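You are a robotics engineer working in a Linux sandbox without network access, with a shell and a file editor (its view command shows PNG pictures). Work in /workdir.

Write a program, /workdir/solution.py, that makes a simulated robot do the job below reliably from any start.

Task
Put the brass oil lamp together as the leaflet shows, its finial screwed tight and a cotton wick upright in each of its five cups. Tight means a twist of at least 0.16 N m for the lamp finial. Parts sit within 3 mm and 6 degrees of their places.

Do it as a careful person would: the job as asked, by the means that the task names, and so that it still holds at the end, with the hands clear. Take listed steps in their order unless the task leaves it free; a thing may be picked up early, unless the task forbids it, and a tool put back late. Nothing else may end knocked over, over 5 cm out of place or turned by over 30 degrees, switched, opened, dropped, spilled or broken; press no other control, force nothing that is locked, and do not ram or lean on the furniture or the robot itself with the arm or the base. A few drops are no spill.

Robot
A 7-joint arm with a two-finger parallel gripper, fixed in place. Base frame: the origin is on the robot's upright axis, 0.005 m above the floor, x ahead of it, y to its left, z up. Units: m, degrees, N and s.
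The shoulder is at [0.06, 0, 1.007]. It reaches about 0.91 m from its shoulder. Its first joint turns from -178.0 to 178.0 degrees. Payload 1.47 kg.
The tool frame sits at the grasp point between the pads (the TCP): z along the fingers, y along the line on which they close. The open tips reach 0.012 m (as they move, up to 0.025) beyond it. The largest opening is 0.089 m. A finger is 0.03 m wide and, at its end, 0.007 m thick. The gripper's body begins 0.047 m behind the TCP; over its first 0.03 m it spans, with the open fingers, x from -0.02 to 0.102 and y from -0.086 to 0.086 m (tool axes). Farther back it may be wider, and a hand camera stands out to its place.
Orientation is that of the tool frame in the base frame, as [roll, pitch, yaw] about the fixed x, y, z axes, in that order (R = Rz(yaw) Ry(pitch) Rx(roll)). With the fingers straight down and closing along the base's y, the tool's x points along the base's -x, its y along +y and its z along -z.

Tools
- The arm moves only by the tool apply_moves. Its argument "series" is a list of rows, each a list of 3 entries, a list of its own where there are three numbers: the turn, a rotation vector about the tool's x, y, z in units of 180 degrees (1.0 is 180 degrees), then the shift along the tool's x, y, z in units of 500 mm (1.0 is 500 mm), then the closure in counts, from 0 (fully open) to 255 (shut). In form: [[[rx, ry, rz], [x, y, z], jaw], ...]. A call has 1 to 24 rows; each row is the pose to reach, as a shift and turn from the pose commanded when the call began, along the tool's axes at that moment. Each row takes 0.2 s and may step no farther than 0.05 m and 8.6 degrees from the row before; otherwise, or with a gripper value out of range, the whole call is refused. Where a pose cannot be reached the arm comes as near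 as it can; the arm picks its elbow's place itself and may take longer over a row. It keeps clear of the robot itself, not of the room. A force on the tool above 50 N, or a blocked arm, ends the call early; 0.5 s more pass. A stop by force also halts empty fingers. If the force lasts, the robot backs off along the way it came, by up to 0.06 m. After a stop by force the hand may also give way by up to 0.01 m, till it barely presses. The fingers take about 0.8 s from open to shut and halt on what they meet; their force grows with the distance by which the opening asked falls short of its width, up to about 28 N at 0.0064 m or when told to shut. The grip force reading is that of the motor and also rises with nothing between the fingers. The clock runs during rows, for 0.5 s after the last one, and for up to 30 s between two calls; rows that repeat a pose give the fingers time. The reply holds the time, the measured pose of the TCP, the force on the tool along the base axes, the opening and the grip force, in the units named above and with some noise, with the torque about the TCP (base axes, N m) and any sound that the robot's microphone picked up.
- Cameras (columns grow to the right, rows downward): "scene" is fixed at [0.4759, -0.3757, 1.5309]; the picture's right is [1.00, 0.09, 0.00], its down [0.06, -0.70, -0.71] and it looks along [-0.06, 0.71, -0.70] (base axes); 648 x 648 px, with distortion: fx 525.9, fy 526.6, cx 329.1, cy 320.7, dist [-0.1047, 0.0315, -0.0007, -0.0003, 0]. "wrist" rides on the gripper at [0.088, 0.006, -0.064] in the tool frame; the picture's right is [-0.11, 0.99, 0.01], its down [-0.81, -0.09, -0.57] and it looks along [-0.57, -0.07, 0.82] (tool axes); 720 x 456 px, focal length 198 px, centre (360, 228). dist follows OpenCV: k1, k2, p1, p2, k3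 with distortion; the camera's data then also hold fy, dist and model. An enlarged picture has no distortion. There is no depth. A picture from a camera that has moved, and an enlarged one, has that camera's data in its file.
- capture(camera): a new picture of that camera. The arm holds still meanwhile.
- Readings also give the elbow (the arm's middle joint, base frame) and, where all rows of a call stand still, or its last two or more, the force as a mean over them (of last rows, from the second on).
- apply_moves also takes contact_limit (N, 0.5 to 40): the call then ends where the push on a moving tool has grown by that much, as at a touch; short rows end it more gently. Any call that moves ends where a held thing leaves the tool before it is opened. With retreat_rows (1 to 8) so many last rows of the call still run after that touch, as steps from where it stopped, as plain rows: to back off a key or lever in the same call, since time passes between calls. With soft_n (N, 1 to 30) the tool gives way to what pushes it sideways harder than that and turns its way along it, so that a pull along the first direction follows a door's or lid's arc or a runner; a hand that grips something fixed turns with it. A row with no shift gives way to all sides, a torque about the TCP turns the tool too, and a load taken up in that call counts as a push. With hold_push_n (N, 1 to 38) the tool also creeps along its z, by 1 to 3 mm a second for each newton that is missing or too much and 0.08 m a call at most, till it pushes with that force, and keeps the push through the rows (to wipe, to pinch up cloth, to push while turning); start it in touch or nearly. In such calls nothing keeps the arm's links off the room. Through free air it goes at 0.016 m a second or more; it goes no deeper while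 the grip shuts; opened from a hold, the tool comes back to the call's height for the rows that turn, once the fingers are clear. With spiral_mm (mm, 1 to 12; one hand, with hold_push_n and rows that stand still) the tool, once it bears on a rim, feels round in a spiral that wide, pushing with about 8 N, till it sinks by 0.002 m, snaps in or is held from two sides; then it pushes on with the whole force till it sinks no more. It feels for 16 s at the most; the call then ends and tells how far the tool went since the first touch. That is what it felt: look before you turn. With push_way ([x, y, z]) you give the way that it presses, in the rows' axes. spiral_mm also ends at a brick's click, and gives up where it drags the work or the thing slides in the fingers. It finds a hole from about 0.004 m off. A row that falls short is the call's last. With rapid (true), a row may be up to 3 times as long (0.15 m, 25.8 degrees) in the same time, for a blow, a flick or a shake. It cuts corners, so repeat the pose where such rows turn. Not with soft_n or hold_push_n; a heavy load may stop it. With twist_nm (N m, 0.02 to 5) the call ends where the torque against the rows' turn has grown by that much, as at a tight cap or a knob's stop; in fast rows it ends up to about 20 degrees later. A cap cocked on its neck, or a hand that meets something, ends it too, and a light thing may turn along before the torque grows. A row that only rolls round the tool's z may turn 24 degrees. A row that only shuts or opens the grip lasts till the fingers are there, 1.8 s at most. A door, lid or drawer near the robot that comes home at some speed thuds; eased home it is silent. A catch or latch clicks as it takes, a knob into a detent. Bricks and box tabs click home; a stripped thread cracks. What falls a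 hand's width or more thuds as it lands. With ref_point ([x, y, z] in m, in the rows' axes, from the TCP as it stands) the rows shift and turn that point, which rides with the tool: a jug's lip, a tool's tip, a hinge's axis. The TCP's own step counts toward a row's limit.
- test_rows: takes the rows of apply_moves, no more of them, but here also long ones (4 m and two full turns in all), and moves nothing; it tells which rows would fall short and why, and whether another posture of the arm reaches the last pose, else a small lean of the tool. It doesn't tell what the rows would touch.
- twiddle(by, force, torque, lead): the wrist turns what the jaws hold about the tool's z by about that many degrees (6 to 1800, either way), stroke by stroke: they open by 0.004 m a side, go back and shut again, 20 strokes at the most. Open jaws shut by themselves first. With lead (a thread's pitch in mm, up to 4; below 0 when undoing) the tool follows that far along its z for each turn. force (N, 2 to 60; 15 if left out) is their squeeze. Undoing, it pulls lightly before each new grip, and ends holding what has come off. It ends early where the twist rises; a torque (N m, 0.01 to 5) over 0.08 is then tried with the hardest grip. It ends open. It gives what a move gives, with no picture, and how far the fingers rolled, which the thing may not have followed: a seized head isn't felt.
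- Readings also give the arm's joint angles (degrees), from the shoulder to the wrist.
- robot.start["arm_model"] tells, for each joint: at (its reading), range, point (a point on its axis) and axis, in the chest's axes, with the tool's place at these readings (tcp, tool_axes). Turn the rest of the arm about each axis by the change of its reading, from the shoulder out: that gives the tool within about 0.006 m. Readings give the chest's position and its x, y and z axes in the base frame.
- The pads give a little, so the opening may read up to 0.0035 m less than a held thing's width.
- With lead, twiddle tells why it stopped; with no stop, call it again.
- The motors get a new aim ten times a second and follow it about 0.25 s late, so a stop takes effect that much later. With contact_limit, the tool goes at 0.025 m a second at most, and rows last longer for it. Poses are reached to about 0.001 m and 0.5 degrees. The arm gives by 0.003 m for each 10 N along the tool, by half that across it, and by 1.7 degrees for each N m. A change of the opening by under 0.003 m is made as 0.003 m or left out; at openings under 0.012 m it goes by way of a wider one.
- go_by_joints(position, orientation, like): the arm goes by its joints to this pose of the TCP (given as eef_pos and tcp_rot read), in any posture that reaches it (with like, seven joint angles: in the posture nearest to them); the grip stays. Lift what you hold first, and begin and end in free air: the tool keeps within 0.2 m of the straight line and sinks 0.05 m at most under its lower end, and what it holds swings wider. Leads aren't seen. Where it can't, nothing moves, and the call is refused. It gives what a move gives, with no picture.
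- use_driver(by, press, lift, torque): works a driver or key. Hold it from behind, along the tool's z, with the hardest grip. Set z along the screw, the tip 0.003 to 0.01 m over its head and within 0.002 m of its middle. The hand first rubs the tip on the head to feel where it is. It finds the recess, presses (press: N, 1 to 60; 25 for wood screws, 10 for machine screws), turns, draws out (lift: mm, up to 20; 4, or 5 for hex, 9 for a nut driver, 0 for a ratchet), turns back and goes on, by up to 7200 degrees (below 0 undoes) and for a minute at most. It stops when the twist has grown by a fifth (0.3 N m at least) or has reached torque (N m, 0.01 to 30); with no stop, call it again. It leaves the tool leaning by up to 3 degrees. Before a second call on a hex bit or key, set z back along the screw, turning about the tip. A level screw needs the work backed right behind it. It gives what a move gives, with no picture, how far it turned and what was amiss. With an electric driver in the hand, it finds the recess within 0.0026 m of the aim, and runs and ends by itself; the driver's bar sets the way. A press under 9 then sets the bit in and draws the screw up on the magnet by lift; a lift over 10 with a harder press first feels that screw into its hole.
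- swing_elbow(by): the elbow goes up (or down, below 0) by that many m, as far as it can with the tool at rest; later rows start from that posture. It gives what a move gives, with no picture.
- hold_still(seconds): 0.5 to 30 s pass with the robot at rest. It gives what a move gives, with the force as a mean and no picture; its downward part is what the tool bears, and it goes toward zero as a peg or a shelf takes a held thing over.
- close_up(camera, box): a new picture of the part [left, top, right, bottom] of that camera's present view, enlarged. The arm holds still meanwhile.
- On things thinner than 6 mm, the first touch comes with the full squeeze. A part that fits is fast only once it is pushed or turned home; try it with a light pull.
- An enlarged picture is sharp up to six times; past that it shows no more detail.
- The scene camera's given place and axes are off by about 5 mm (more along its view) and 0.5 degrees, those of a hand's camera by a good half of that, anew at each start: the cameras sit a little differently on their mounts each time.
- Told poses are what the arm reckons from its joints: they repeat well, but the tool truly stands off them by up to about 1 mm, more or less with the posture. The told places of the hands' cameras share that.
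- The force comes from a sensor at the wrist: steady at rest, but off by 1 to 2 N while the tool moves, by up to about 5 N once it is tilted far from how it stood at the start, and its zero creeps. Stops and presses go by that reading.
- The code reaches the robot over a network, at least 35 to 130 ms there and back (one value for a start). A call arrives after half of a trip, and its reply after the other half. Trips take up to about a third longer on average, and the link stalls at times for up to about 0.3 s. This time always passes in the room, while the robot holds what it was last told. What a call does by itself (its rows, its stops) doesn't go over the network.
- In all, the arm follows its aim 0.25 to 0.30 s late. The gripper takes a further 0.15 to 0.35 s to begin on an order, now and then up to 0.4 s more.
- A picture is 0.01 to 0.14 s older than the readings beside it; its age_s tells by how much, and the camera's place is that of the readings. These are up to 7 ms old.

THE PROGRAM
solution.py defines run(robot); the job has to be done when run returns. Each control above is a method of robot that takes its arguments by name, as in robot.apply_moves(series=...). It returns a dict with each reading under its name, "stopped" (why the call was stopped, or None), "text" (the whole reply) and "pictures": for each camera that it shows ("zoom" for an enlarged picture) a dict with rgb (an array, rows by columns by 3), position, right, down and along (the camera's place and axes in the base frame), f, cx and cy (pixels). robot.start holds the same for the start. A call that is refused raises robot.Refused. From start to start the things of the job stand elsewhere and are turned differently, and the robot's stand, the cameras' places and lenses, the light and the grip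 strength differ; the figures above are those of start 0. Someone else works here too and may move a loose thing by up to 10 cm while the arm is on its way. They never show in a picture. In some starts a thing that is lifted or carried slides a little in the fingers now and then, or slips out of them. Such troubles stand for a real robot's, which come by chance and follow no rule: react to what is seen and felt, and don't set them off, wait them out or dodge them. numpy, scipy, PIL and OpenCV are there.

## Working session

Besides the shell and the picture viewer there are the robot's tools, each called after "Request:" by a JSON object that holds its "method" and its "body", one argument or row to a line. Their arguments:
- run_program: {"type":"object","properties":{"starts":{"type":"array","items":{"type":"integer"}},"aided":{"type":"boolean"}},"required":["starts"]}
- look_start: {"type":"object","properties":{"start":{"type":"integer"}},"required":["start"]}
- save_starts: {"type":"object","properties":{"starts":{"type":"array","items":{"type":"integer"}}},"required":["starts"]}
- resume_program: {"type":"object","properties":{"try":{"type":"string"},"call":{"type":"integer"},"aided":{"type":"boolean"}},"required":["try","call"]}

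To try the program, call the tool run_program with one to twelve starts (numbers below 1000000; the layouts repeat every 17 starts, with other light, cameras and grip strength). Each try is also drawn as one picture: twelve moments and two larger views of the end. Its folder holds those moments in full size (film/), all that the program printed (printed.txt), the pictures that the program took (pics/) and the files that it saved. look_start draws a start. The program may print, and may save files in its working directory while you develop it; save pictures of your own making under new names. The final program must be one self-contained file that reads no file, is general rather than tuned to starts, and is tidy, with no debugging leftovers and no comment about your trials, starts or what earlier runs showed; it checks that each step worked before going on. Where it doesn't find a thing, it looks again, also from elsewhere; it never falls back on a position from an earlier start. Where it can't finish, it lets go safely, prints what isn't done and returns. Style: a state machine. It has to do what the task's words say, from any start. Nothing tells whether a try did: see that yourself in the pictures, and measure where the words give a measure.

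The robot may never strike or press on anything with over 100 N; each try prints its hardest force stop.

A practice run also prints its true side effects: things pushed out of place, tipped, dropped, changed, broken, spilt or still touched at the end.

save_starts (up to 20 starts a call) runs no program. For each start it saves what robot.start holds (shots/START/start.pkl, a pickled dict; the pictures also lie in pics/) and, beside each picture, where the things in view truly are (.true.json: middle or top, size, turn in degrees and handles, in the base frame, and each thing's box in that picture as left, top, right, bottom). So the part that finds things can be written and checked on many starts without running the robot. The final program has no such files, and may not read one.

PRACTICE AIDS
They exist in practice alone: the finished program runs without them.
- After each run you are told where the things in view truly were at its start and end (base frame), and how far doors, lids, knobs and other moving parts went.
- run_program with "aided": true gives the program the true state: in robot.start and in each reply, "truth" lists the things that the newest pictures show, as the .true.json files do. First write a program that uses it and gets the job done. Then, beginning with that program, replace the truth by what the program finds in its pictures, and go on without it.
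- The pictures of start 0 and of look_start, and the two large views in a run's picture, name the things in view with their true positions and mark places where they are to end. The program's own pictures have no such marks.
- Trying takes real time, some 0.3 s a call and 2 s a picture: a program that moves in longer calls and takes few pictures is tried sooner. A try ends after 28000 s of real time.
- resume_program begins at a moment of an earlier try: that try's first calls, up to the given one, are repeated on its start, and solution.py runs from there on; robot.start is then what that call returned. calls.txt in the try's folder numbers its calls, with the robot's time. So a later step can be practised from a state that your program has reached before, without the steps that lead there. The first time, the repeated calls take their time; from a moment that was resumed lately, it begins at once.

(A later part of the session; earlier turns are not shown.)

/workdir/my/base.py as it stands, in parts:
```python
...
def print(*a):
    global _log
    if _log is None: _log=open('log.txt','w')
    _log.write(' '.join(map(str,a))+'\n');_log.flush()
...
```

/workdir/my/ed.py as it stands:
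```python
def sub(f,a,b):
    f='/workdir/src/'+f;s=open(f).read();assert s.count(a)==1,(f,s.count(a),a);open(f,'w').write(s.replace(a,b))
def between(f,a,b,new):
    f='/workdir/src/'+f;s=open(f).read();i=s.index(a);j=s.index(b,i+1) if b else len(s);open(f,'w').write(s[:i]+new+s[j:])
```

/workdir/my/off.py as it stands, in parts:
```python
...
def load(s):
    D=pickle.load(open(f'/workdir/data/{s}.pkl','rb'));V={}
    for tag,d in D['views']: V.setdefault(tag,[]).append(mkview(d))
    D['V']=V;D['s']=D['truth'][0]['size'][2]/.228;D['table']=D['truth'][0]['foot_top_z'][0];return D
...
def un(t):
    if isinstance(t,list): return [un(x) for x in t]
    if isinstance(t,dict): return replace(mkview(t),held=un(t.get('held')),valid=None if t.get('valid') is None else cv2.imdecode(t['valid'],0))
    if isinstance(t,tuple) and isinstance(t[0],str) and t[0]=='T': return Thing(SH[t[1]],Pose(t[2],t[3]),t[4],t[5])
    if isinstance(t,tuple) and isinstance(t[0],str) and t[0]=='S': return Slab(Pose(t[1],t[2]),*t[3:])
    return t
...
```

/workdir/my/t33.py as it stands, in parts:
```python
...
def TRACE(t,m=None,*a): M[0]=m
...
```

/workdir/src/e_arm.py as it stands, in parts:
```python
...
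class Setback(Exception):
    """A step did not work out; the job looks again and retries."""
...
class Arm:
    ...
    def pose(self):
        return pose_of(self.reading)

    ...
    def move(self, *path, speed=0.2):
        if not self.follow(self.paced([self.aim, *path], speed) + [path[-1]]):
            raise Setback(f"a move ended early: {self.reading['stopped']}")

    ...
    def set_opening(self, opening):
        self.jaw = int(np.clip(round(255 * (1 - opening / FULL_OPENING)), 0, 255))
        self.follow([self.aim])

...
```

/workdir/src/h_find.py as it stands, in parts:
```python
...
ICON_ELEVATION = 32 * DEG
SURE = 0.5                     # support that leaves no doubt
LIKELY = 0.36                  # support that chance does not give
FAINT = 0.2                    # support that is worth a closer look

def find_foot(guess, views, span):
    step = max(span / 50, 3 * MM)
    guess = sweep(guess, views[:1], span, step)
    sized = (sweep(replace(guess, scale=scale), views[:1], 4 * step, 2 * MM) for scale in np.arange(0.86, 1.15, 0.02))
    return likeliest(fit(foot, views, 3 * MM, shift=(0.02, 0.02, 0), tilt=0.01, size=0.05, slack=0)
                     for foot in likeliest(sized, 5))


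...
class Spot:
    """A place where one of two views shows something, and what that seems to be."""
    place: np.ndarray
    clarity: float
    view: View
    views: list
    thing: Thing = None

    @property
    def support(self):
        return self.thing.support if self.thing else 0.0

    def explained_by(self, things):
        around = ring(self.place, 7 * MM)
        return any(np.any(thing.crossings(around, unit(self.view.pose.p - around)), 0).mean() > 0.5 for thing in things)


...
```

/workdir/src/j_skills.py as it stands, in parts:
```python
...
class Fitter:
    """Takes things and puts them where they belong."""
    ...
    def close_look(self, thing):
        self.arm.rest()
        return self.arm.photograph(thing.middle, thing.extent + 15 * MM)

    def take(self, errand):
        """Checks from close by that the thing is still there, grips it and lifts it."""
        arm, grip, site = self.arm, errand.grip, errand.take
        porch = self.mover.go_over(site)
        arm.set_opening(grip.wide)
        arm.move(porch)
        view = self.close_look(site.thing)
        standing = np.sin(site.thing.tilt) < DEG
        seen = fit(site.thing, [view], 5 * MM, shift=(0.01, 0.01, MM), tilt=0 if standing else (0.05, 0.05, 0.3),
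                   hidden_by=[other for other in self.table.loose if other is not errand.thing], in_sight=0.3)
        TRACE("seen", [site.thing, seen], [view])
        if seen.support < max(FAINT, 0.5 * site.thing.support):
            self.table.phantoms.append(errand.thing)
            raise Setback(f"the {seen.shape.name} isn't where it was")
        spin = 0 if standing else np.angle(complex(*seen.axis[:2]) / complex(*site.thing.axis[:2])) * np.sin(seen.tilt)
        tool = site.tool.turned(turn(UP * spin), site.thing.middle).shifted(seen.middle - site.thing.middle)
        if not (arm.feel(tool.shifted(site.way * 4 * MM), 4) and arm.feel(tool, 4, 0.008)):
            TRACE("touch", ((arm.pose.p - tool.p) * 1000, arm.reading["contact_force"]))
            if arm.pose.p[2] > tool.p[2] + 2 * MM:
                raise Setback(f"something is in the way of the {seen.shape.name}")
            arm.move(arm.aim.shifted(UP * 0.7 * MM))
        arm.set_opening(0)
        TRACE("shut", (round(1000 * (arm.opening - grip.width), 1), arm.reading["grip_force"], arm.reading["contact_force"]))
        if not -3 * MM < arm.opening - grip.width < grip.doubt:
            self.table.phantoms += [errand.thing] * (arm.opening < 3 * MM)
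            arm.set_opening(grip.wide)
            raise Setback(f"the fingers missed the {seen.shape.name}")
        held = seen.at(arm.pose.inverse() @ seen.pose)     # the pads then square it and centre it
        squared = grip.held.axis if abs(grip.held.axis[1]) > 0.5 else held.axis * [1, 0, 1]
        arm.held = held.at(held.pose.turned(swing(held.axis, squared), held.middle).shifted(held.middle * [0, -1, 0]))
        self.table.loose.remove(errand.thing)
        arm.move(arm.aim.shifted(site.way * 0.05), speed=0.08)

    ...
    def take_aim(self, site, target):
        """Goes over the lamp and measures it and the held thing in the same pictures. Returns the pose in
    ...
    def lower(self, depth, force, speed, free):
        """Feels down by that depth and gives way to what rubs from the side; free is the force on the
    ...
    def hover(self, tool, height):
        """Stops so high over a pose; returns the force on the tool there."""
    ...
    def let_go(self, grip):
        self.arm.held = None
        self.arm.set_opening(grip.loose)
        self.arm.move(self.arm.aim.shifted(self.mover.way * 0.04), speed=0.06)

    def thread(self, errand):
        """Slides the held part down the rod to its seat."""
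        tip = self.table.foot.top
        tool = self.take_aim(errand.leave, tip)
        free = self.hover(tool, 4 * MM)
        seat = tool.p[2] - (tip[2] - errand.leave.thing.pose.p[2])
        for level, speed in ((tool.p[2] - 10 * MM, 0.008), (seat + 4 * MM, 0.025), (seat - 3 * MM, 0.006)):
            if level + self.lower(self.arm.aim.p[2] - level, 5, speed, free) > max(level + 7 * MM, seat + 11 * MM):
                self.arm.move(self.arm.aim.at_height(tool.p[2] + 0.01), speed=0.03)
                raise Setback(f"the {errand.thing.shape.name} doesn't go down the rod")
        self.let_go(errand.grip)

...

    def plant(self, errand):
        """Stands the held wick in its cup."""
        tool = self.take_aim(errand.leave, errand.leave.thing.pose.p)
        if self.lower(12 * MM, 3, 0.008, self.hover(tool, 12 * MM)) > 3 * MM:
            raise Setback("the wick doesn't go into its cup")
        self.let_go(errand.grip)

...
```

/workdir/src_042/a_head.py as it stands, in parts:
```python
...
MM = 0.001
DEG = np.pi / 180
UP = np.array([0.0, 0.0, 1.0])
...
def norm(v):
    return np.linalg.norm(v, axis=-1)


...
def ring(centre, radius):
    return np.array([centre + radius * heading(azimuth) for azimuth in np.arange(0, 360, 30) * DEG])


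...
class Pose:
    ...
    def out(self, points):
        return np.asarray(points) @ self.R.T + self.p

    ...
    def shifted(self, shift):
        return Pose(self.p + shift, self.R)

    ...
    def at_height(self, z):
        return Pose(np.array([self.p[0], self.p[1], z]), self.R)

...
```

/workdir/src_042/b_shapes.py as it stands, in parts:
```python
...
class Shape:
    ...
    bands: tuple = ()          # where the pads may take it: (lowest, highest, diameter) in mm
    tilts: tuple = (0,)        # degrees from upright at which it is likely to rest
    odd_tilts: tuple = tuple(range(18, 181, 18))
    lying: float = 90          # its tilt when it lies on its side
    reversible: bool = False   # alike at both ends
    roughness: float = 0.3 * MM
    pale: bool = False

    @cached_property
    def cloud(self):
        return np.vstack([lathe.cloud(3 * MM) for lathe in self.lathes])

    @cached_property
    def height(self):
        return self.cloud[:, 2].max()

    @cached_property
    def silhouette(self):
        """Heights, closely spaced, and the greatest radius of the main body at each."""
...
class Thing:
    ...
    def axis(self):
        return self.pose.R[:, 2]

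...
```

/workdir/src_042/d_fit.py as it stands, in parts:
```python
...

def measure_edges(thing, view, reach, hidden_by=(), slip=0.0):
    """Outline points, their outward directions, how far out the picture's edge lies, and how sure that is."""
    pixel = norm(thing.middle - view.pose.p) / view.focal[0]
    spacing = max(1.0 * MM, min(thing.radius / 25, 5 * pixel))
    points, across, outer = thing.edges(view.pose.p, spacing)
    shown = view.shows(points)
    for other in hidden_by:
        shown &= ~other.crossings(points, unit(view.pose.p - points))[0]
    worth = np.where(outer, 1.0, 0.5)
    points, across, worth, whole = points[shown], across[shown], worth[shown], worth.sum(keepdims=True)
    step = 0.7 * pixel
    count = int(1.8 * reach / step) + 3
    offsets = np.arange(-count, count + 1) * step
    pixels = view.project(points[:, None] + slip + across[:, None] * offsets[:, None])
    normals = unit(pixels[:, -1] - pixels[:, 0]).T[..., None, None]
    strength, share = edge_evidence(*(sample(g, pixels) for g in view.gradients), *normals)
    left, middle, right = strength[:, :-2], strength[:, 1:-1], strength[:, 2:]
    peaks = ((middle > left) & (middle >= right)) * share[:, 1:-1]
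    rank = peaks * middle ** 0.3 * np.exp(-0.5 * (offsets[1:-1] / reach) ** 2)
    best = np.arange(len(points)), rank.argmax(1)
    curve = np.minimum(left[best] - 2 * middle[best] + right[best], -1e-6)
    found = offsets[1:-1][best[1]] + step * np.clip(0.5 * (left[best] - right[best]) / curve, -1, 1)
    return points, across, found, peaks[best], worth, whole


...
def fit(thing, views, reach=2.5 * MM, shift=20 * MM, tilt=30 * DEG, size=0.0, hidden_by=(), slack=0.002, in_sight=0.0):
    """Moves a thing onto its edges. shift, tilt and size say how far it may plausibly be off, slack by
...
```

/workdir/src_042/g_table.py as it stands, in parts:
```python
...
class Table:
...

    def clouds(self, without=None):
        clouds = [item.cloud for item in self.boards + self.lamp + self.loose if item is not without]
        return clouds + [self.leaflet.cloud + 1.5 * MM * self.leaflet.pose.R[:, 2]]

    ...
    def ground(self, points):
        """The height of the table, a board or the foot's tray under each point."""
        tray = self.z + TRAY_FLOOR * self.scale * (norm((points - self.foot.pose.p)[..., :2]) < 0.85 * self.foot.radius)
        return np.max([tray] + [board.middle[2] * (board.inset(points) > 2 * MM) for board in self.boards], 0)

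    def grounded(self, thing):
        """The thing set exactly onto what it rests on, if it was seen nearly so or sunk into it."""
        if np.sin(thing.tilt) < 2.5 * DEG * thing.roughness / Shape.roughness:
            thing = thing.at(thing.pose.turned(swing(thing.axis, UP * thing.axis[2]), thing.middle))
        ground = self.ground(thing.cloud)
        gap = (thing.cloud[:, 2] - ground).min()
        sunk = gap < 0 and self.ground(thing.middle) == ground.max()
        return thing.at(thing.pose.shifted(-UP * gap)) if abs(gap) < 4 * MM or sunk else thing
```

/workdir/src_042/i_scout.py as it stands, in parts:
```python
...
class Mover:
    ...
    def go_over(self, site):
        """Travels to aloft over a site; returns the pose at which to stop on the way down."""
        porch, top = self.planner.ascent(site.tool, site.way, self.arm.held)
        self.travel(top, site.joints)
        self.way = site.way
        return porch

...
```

```bash
cd /workdir && python3 - <<'E'
exec(open('my/ed.py').read())
between('j_skills.py','    def thread(','    def plant(','''    def enter(self, tool, depth, least):
        """Lowers the held part onto the rod, whose tip it meets with the hand at tool. Where it sinks by less than
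        least it has landed on the tip, and is tried a little to each side. Returns the force in free air."""
        arm, free = self.arm, self.hover(tool, 4 * MM)
        for next_try in [*ring(tool.p, 2 * MM)[[0, 6, 2, 8, 4, 10]], tool.p]:
            self.lower(arm.aim.p[2] - tool.p[2] + depth, 4, 0.005, free)
            TRACE("perch", round((tool.p[2] - arm.pose.p[2]) * 1000, 1))
            if tool.p[2] - arm.pose.p[2] > least:
                return free
            clear = arm.aim.shifted(UP * 8 * MM)
            arm.move(clear, Pose(next_try, tool.R).at_height(clear.p[2]), speed=0.01)
        raise Setback(f"the {arm.held.shape.name} doesn't go onto the rod")

    def thread(self, errand):
        """Slides the held part down the rod to its seat."""
        tip = self.table.foot.top
        tool = self.take_aim(errand.leave, tip)
        free = self.enter(tool, 10 * MM, 3 * MM)
        seat = tool.p[2] - (tip[2] - errand.leave.thing.pose.p[2])
        for level, speed in ((seat + 4 * MM, 0.025), (seat - 3 * MM, 0.006)):
            if level + self.lower(self.arm.aim.p[2] - level, 5, speed, free) > seat + 11 * MM:
                self.arm.move(self.arm.aim.at_height(tool.p[2] + 0.01), speed=0.03)
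                raise Setback(f"the {errand.thing.shape.name} doesn't go down the rod")
        self.let_go(errand.grip)

    def perch(self, errand):
        """Sets the held finial on the rod's tip."""
        self.enter(self.take_aim(errand.leave, self.table.foot.top), 8 * MM, 1.5 * MM)
        self.let_go(errand.grip)

''')
between('j_skills.py','    def take(self','        spin = 0 if','''    def locate(self, errand):
        """Checks from close by that the thing is still there; returns it as seen."""
        thing, view = errand.take.thing, self.close_look(errand.thing)
        seen, raised = (fit(thing, [view], 5 * MM, shift=(0.01, 0.01, rise), in_sight=0.3,
                            tilt=0 if thing.standing else (0.05, 0.05, 0.3),
                            hidden_by=[other for other in self.table.loose if other is not errand.thing])
                        for rise in (MM, 0.01))
        seen = raised if raised.support > 1.2 * seen.support else seen
        TRACE("seen", [thing, seen], [view])
        if seen.support < max(FAINT if thing.pale else LIKELY, 0.5 * thing.support):
            self.table.distrust(errand.thing)
            raise Setback(f"the {seen.shape.name} isn't where it was")
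        return seen

    def take(self, errand):
        """Grips the thing and lifts it."""
        arm, grip, site = self.arm, errand.grip, errand.take
        porch = self.mover.go_over(site)
        arm.set_opening(grip.wide)
        arm.move(porch)
        seen = self.locate(errand)
''')
sub('j_skills.py','''        spin = 0 if standing else np.angle(complex(*seen.axis[:2]) / complex(*site.thing.axis[:2])) * np.sin(seen.tilt)''',
'''        spin = np.angle(complex(*seen.axis[:2]) * complex(*site.thing.axis[:2]).conjugate()) * np.sin(seen.tilt)''')
sub('j_skills.py','''            self.table.phantoms += [errand.thing] * (arm.opening < 3 * MM)
''','''            if arm.opening < 3 * MM:
                self.table.distrust(errand.thing)
''')
sub('b_shapes.py','''    @cached_property
    def cloud(self):
        return self.pose.out(self.shape.cloud''','''    @property
    def standing(self):
        return np.sin(self.tilt) < DEG

    @cached_property
    def cloud(self):
        return self.pose.out(self.shape.cloud''')
sub('g_table.py','''    def clouds(self, without=None):''','''    def distrust(self, thing):
        """Notes that a thing wasn't in its place. If it was seen clearly there, it has just been moved."""
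        if thing.support < 1.1 * SURE:
            self.phantoms.append(thing)

    def clouds(self, without=None):''')
sub('g_table.py','''        gap = (thing.cloud[:, 2] - ground).min()
''','''        gap = min((thing.cloud[:, 2] - ground).min(), thing.cloud[:, 2].min() - ground.max(), key=abs)
''')
s=open('src/h_find.py').read()
blk=s[s.index('SURE = 0.5'):s.index('\n\ndef find_foot')]
sub('h_find.py',blk,'')
sub('d_fit.py','def measure_edges(',blk+'\n\ndef measure_edges(')
E
head -12 src/d_fit.py; sed -n 8,18p src/h_find.py
cat > my/t47.py <<'E'
__name__='x';exec(open('/workdir/my/sim.py').read())
import re,types
NS=types.SimpleNamespace
for r in sys.argv[1:]:
    for f in sorted(glob.glob(f'runs/{r}/d*_seen.pkl')):
        d=pickle.load(open(f,'rb'));h,s=un(d['what']);V=un(d['views'])
        F=Fitter.__new__(Fitter);F.close_look=lambda t:V[0];F.table=NS(loose=[],distrust=lambda t:0)
        try: g=F.locate(NS(thing=h,take=NS(thing=h)))
        except Setback: print(f[6:8]+f[14:16],f[18:21],h.shape.name[:4],'NO %.2f %.2f'%(h.support,s.support));continue
        if norm(g.middle-s.middle)>.0006: print(f[6:8]+f[14:16],f[18:21],h.shape.name[:4],round(h.tilt/DEG),'%.2f>%.2f'%(s.support,g.support),((g.middle-h.middle)*1000).round(1),flush=True)
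E
timeout 570 bash my/par.sh my/t47.py $(ls runs | grep -E "^0(37|4[023])" | grep -v 040_start56)
```

```text
# ---------------------------------------------------------------- fitting outlines to pictures

SURE = 0.5                     # support that leaves no doubt
LIKELY = 0.36                  # support that chance does not give
FAINT = 0.2                    # support that is worth a closer look


def measure_edges(thing, view, reach, hidden_by=(), slip=0.0):
    """Outline points, their outward directions, how far out the picture's edge lies, and how sure that is."""
    pixel = norm(thing.middle - view.pose.p) / view.focal[0]
    spacing = max(1.0 * MM, min(thing.radius / 25, 5 * pixel))
    points, across, outer = thing.edges(view.pose.p, spacing)
LEAFLET_RULING = (*((-0.96, y, 0.96, y) for y in (0.796, 0.213, -0.372, -0.954)),
                  *((x, -0.954, x, 0.796) for x in (-0.96, -0.48, 0.96)),
                  *((x, -0.372, x, 0.796) for x in (0, 0.48)), (0.24, -0.954, 0.24, -0.372))
STEM_ICONS = ((-0.052, 0.735), (0.428, 0.735), (0.908, 0.735), (-0.532, 0.151), (-0.052, 0.151))
ICON_ELEVATION = 32 * DEG


def find_foot(guess, views, span):
    step = max(span / 50, 3 * MM)
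    guess = sweep(guess, views[:1], span, step)
    sized = (sweep(replace(guess, scale=scale), views[:1], 4 * step, 2 * MM) for scale in np.arange(0.86, 1.15, 0.02))
3752 035 fini NO 0.62 0.25
3752 038 fini 108 0.47>0.72 [-0.4  0.9  2.9]
3753 035 fini 90 0.62>0.77 [ 2.2 -1.2  3.1]
3754 042 fini 90 0.52>0.74 [-2.3  1.3  2.9]
3759 035 fini 90 0.57>0.75 [-1.6 -2.7  3.5]
3759 045 wick NO 0.83 0.03
3772 010 fini 90 0.58>0.82 [-2.5 -0.1  3.3]
3772 040 fini 0 0.65>0.78 [ 1.1 -0.3  3.1]
4062 037 fini 91 0.57>0.74 [1.5 0.4 3.2]
4062 042 fini 108 0.55>0.78 [0.4 0.1 3.8]
4064 034 fini 90 0.57>0.74 [-0.9  1.   2.9]
4066 035 fini 79 0.57>0.78 [ 1.7 -1.1  2.3]
4260 035 fini 90 0.63>0.79 [ 3.1 -0.3  2.4]
4269 010 fini 90 0.45>0.75 [-0.8  1.4  3.6]
4269 044 fini 0 0.60>0.75 [0.5 1.3 3. ]
4271 041 fini 90 0.55>0.76 [-1.4  1.3  2.8]
4273 035 fini 108 0.62>0.77 [0.2 1.3 2.2]
4273 039 fini 108 0.60>0.82 [ 1.3 -0.7  2.7]
4273 045 fini 108 0.57>0.80 [ 1.1 -0.7  2.4]
4276 034 fini 90 0.53>0.74 [-1.9 -3.1  4.1]
4379 030 oil  0 0.47>0.68 [-0.1 -0.1  2.7]
4379 034 fini 90 0.52>0.70 [1.6 1.  3.4]
4379 038 fini 108 0.48>0.72 [0.3 0.4 4.6]
4381 037 fini 90 0.61>0.76 [-1.1  0.4  2.6]
4382 034 fini 108 0.57>0.76 [ 1.6 -0.8  3. ]
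4382 044 wick NO 0.85 0.10
4384 014 wide 0 0.37>0.95 [-0.2 -1.3  3.8]
4384 029 wide 0 0.40>0.87 [ 0.3 -0.7  3.3]
4384 044 wide 0 0.46>0.95 [-0.3 -0.8  2.6]
4386 014 wide 0 0.35>0.91 [-0.2 -0.3  3.5]
4386 027 wide NO 0.37 0.25
4386 032 wide 0 0.41>0.95 [0.4 0.2 2.7]
4386 046 wide 0 0.33>0.96 [-0.2 -0.4  3.5]
4386 060 wide 0 0.37>0.91 [ 0.5 -0.2  3.6]
4386 090 oil  0 0.54>0.67 [0.6 0.1 2.3]
4386 094 fini 90 0.58>0.79 [-1.2  0.9  3. ]
4387 034 fini 90 0.59>0.76 [ 1.8 -1.6  3.5]
4389 010 fini 90 0.53>0.80 [-2.4 -0.5  3.6]
4389 026 narr 0 0.77>0.96 [-0.1 -0.   1.8]
4389 038 fini 0 0.65>0.81 [ 1.  -0.7  3.3]
```

```bash
cd /workdir && cat > my/t48.py <<'E'
__name__='x';exec(open('/workdir/my/sim.py').read())
from collections import defaultdict
D=defaultdict(list)
for r in sorted(os.listdir('runs')):
    if r[:3] not in('037','040','042','043'): continue
    for f in sorted(glob.glob(f'runs/{r}/d*_seen.pkl')):
        d=pickle.load(open(f,'rb'));h,s=un(d['what'])
        if s.support<.45 or (h.pale and len(D['wick',0])>30 and h.tilt<.1): continue
        V=un(d['views']);g=fit(s,V,3*MM,shift=.01,tilt=0 if h.standing else (.05,.05,.3),in_sight=.3)
        D[h.shape.name,int(h.tilt>.5)].append(((g.middle-h.middle)[2]*1000,s.support,g.support))
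for k,v in sorted(D.items()): v=np.array(v);print(k,len(v),'dz',np.percentile(v[:,0],[10,50,90]),'sup',np.median(v[:,1:],0))
E
timeout 570 python3 my/t48.py; python3 - <<'E'
import json,glob
for s in (0,1,2,4):
    for f in glob.glob(f'/workdir/shots/{s}/**/*scene.true.json',recursive=True):
        d=json.load(open(f));d=d if isinstance(d,list) else d['things'];sc=[t for t in d if 'foot' in t['name']][0]['size'][2]/.228
        print(s,round(sc,3),[(t['name'][5:9],[round(x*1000/sc,1) for x in t['size']]) for t in d if 'finial' in t['name']])
E
```

```text
('bell', 0) 50 dz [-0.47  0.15  1.1 ] sup [0.88 0.89]
('bell', 1) 11 dz [-0.85 -0.73 -0.58] sup [0.84 0.86]
('finial', 0) 3 dz [3.06 3.08 3.24] sup [0.65 0.79]
('finial', 1) 47 dz [1.02 2.42 3.43] sup [0.62 0.76]
('narrow collar', 0) 36 dz [-0.44  0.53  1.37] sup [0.9  0.91]
('narrow collar', 1) 3 dz [-0.74 -0.61  0.06] sup [0.89 0.91]
('neck', 0) 41 dz [-0.46  0.61  1.27] sup [0.92 0.92]
('neck', 1) 1 dz [-0.04 -0.04 -0.04] sup [0.82 0.81]
('oil dish', 0) 39 dz [0.22 1.17 1.8 ] sup [0.66 0.68]
('vase', 0) 38 dz [-0.49  0.6   1.17] sup [0.85 0.86]
('vase', 1) 4 dz [0.27 0.94 1.32] sup [0.88 0.91]
('wick', 0) 32 dz [-1.85 -1.08  0.4 ] sup [0.81 0.81]
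('wick', 1) 12 dz [-1.27 -1.08 -0.33] sup [0.87 0.88]
('wide collar', 0) 40 dz [-0.49  0.16  0.95] sup [0.93 0.94]
0 1.079 [('fini', [28.7, 28.7, 51.9])]
1 1.031 [('fini', [29.1, 29.1, 52.4])]
2 0.925 [('fini', [29.2, 29.2, 51.9])]
4 0.943 [('fini', [28.6, 28.6, 52.0])]
```

```bash
cd /workdir; ls; wc -l src/*; cat src/j_skills.py
```

```text
data
my
pics
runs
shots
solution.py
src
src_028
src_032
src_037
src_042
start0
   114 src/a_head.py
   350 src/b_shapes.py
   168 src/c_view.py
   123 src/d_fit.py
   218 src/e_arm.py
   295 src/f_plan.py
   138 src/g_table.py
   205 src/h_find.py
   244 src/i_scout.py
   243 src/j_skills.py
   172 src/k_job.py
  2270 total
# ---------------------------------------------------------------- the hand's work

THREAD_PITCH = 1.25            # mm, that of an M8 rod
TIGHTENING_TWIST = 0.25        # N m


class Fitter:
    """Takes things and puts them where they belong."""

    def __init__(self, mover, table):
        self.mover, self.arm, self.planner, self.table = mover, mover.arm, mover.planner, table

    def close_look(self, thing):
        self.arm.rest()
        return self.arm.photograph(thing.middle, thing.extent + 15 * MM)

    def locate(self, errand):
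        """Checks from close by that the thing is still there; returns it as seen."""
        thing, view = errand.take.thing, self.close_look(errand.thing)
        seen, raised = (fit(thing, [view], 5 * MM, shift=(0.01, 0.01, rise), in_sight=0.3,
                            tilt=0 if thing.standing else (0.05, 0.05, 0.3),
                            hidden_by=[other for other in self.table.loose if other is not errand.thing])
                        for rise in (MM, 0.01))
        seen = raised if raised.support > 1.2 * seen.support else seen
        TRACE("seen", [thing, seen], [view])
        if seen.support < max(FAINT if thing.pale else LIKELY, 0.5 * thing.support):
            self.table.distrust(errand.thing)
            raise Setback(f"the {seen.shape.name} isn't where it was")
        return seen

    def take(self, errand):
        """Grips the thing and lifts it."""
        arm, grip, site = self.arm, errand.grip, errand.take
        porch = self.mover.go_over(site)
        arm.set_opening(grip.wide)
        arm.move(porch)
        seen = self.locate(errand)
        spin = np.angle(complex(*seen.axis[:2]) * complex(*site.thing.axis[:2]).conjugate()) * np.sin(seen.tilt)
        tool = site.tool.turned(turn(UP * spin), site.thing.middle).shifted(seen.middle - site.thing.middle)
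        if not (arm.feel(tool.shifted(site.way * 4 * MM), 4) and arm.feel(tool, 4, 0.008)):
            TRACE("touch", ((arm.pose.p - tool.p) * 1000, arm.reading["contact_force"]))
            if arm.pose.p[2] > tool.p[2] + 2 * MM:
                raise Setback(f"something is in the way of the {seen.shape.name}")
            arm.move(arm.aim.shifted(UP * 0.7 * MM))
        arm.set_opening(0)
        TRACE("shut", (round(1000 * (arm.opening - grip.width), 1), arm.reading["grip_force"], arm.reading["contact_force"]))
        if not -3 * MM < arm.opening - grip.width < grip.doubt:
            if arm.opening < 3 * MM:
                self.table.distrust(errand.thing)
            arm.set_opening(grip.wide)
            raise Setback(f"the fingers missed the {seen.shape.name}")
        held = seen.at(arm.pose.inverse() @ seen.pose)     # the pads then square it and centre it
        squared = grip.held.axis if abs(grip.held.axis[1]) > 0.5 else held.axis * [1, 0, 1]
        arm.held = held.at(held.pose.turned(swing(held.axis, squared), held.middle).shifted(held.middle * [0, -1, 0]))
        self.table.loose.remove(errand.thing)
        arm.move(arm.aim.shifted(site.way * 0.05), speed=0.08)

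    def measure_held(self, views):
        """Finds how the thing sits in the fingers now; it may have slid, swivelled or, if it is a wick, tipped."""
        held, views = self.arm.held, [view.from_tool() for view in views]
        tips = (0, -12, 12) if held.shape is WICK else (0,)
        leeway = dict(shift=1.5 * MM, tilt=np.radians([1 + max(tips), 10, 1 + max(tips)]))

        def best_of(swivels, tips, slides, views, reach):
            turns = [turn([0, swivel * DEG, 0]) @ turn(tip * DEG * np.cross(held.axis, [0, 1, 0]))
                     for swivel in swivels for tip in tips]
            poses = [held.pose.turned(R, UP * 0.02).shifted(-slide * MM * self.arm.pose.R[2])
                     for R in turns for slide in slides]
            return likeliest(fit(held.at(pose), views, reach, **leeway) for pose in poses)

        seen, nudged = fit(held, views, 3 * MM, **leeway), best_of((-6, 0, 6), (0,), (0, 3), views, 1.5 * MM)
        seen = nudged if nudged.support > 1.07 * seen.support else seen
        TRACE("held", [held, seen], views)
        if seen.support < 0.75 * held.support:
            moved = best_of(range(-30, 31, 15), tips, range(0, 13, 4), views[-1:], 3 * MM)
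            TRACE("held", [held, moved], views)
            seen = moved if moved.support > 1.15 * fit(seen, views[-1:], 3 * MM, **leeway).support else seen
        if seen.support > FAINT:
            self.arm.held = seen

    def vantages(self, above, target):
        """Two poses, one on each side of above, from which the camera sees the most of the lamp round target.
        A level hand nods where the arm can't draw it back far enough."""
        arm, cloud = self.arm, self.table.whole_lamp.cloud
        cloud = cloud[np.argsort(norm(cloud - target))[:150]]
        side = unit(above.R[:, 1] * LEVEL)
        nodding = above.turned(turn(0.4 * np.cross(UP, above.R[:, 2])), above.p)
        for sign in (1, -1):
            tools = [pose.shifted(sign * aside * side + back * np.cross(UP, side)) for pose in (above, nodding)
                     for aside in (0.04, 0.07, 0.1) for back in np.arange(-0.09, 0.1, 0.03)]
            shown = [replace(arm.lens, pose=tool @ arm.mount, tool=tool, opening=arm.opening, held=arm.held)
                     .shows(cloud).mean() for tool in tools]
            joints, strain, _ = arm.model.postures(tools, arm.joints)
            away = norm(np.array([tool.p for tool in tools]) - above.p) + np.repeat([0, 0.1], len(tools) // 2)
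            yield tools[np.argmax(shown - 4 * away - 0.05 * strain - 0.2 * abs(joints - arm.joints).max(1))]

    def take_aim(self, site, target):
        """Goes over the lamp and measures it and the held thing in the same pictures. Returns the pose in
        which the thing stands upright on target."""
        arm, views = self.arm, []
        self.mover.go_over(site)
        above = arm.aim
        for tool in list(self.vantages(above, target)):
            arm.move(tool)
            arm.rest()
            views.append(arm.photograph([*ring(target - UP * 0.015, 0.025), *arm.pose.out(arm.held.cloud[::20])], 0.015))
        lamp = fit(self.table.whole_lamp, views, 3 * MM, tilt=0)
        TRACE("aim", [self.table.foot, lamp], views)
        if lamp.support < FAINT or norm(lamp.pose.p - self.table.foot.pose.p) > 6 * MM:
            raise Setback("the lamp isn't where it was")
        self.measure_held(views)
        arm.move(above)
        return self.aligned(site, target + lamp.pose.p - self.table.foot.pose.p)

    def aligned(self, site, place):
        """The pose near the site's in which the held thing lies as it should there, with its base at place."""
        carried, across = site.tool @ self.arm.held.pose, site.tool.R[:, 1]
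        swivel = turn_vector(swing(carried.R[:, 2], site.thing.axis)) @ across
        return site.tool.turned(turn(swivel * across), carried.p).shifted(place - carried.p)

    def lower(self, depth, force, speed, free):
        """Feels down by that depth and gives way to what rubs from the side; free is the force on the
        tool in free air. Returns how far short it stays."""
        arm = self.arm
        goal = arm.aim.shifted(-UP * depth)
        for _ in range(10):
            before = arm.pose.p[2]
            if arm.feel(goal, force, speed):
                return 0.0
            push = arm.rest() - free
            short = arm.pose.p[2] - goal.p[2]
            TRACE("stop", (round(depth * 1000, 1), round(short * 1000, 1), push))
            if short < 0.35 * min(depth, 0.01) or (norm(push[:2]) < 0.4 and before - arm.pose.p[2] < MM):
                break
            goal = goal.shifted(0.6 * MM * unit(push * LEVEL) * (norm(push[:2]) > 0.4))
            arm.move(goal.at_height(arm.pose.p[2] + 0.5 * MM))
        return short

    def hover(self, tool, height):
        """Stops so high over a pose; returns the force on the tool there."""
        self.arm.move(tool.shifted(self.mover.way * (height + 0.02)))
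        goal = tool.shifted(self.mover.way * height)
        if not self.arm.feel(goal, 5) and self.arm.pose.p[2] > goal.p[2] + 3 * MM:
            raise Setback("something is in the way")
        TRACE("sag", ((self.arm.pose.p - self.arm.aim.p) * 1000, turn_vector(self.arm.aim.R.T @ self.arm.pose.R) / DEG))
        return self.arm.rest()

    def let_go(self, grip):
        self.arm.held = None
        self.arm.set_opening(grip.loose)
        self.arm.move(self.arm.aim.shifted(self.mover.way * 0.04), speed=0.06)

    def enter(self, tool, depth, least):
        """Lowers the held part onto the rod, whose tip it meets with the hand at tool. Where it sinks by less than
        least it has landed on the tip, and is tried a little to each side. Returns the force in free air."""
        arm, free = self.arm, self.hover(tool, 4 * MM)
        for next_try in [*ring(tool.p, 2 * MM)[[0, 6, 2, 8, 4, 10]], tool.p]:
            self.lower(arm.aim.p[2] - tool.p[2] + depth, 4, 0.005, free)
            TRACE("perch", round((tool.p[2] - arm.pose.p[2]) * 1000, 1))
            if tool.p[2] - arm.pose.p[2] > least:
                return free
            clear = arm.aim.shifted(UP * 8 * MM)
            arm.move(clear, Pose(next_try, tool.R).at_height(clear.p[2]), speed=0.01)
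        raise Setback(f"the {arm.held.shape.name} doesn't go onto the rod")

    def thread(self, errand):
        """Slides the held part down the rod to its seat."""
        tip = self.table.foot.top
        tool = self.take_aim(errand.leave, tip)
        free = self.enter(tool, 10 * MM, 3 * MM)
        seat = tool.p[2] - (tip[2] - errand.leave.thing.pose.p[2])
        for level, speed in ((seat + 4 * MM, 0.025), (seat - 3 * MM, 0.006)):
            if level + self.lower(self.arm.aim.p[2] - level, 5, speed, free) > seat + 11 * MM:
                self.arm.move(self.arm.aim.at_height(tool.p[2] + 0.01), speed=0.03)
                raise Setback(f"the {errand.thing.shape.name} doesn't go down the rod")
        self.let_go(errand.grip)

    def perch(self, errand):
        """Sets the held finial on the rod's tip."""
        self.enter(self.take_aim(errand.leave, self.table.foot.top), 8 * MM, 1.5 * MM)
        self.let_go(errand.grip)

    def plant(self, errand):
        """Stands the held wick in its cup."""
        tool = self.take_aim(errand.leave, errand.leave.thing.pose.p)
        if self.lower(12 * MM, 3, 0.008, self.hover(tool, 12 * MM)) > 3 * MM:
            raise Setback("the wick doesn't go into its cup")
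        self.let_go(errand.grip)

    def put_down(self, grip, site):
        """Lays the held thing on the table or a board."""
        self.arm.move(self.mover.go_over(site))
        self.measure_held([self.close_look(self.arm.held.at(self.arm.pose @ self.arm.held.pose))])
        tool = self.aligned(site, site.thing.pose.p)
        self.hover(tool, 0.04)
        if self.arm.feel(tool.shifted(UP * 4 * MM), 4):
            self.arm.feel(tool.shifted(-UP * 2 * MM), 3, 0.006)
        self.let_go(grip)

    def stroke(self, site, shift):
        """Rolls a thing along under the shut fingertips."""
        arm = self.arm
        self.mover.go_over(site)
        arm.set_opening(0)
        self.hover(site.tool, 0.04)
        if not arm.feel(site.tool.shifted(UP * 5 * MM), 4) or arm.feel(site.tool.shifted(-UP * 6 * MM), 3, 0.005):
            raise Setback(f"the {site.thing.shape.name} isn't where it was")
        TRACE("stroke", ((arm.pose.p - site.tool.p) * 1000, shift * 1000, arm.rest()), [arm.wide_view()])
        arm.move(arm.aim.shifted(-UP * MM))
        TRACE("pressed", arm.rest())
        arm.feel(arm.aim.shifted(shift), 12, 0.015)
        TRACE("stroked", (arm.reading["stopped"], arm.rest()), [arm.wide_view()])
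        arm.move(arm.aim.shifted(UP * 0.02), speed=0.02)

    def tighten(self, finial):
        """Screws the finial down from above; returns whether the twist rose to what was asked."""
        arm, views = self.arm, []
        width = 2 * finial.radius

        def over(finial, azimuth):
            return Pose(finial.pose.p + UP * (3 * MM + fingertip(width)),
                        tool_axes(arm.model.bearing(finial.middle) + azimuth, 0))

        sides = np.radians([85, -85])
        side = sides[self.mover.go_to_easiest([over(finial, side) for side in sides], [0, 0.3])]
        arm.set_opening(width + 22 * MM)
        for azimuth in (side, 0):
            arm.move(over(finial, azimuth).shifted(UP * 0.04))
            views.append(self.close_look(finial))
        finial = fit(finial, views, tilt=3 * DEG)
        TRACE("finial", finial, views)
        if finial.support < FAINT or not arm.feel(over(finial, 0), 5):
            raise Setback("the finial isn't on the rod")
        for _ in range(5):
            reply = arm.call("twiddle", by=1800, force=15, torque=TIGHTENING_TWIST, lead=THREAD_PITCH)
            TRACE("twiddle", (reply["stopped"], reply["text"][:200], arm.pose.p * 1000))
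            arm.aim = arm.pose
            if reply["stopped"]:
                break
        arm.set_opening(width + 22 * MM)
        return "torque asked" in (reply["stopped"] or "")
```

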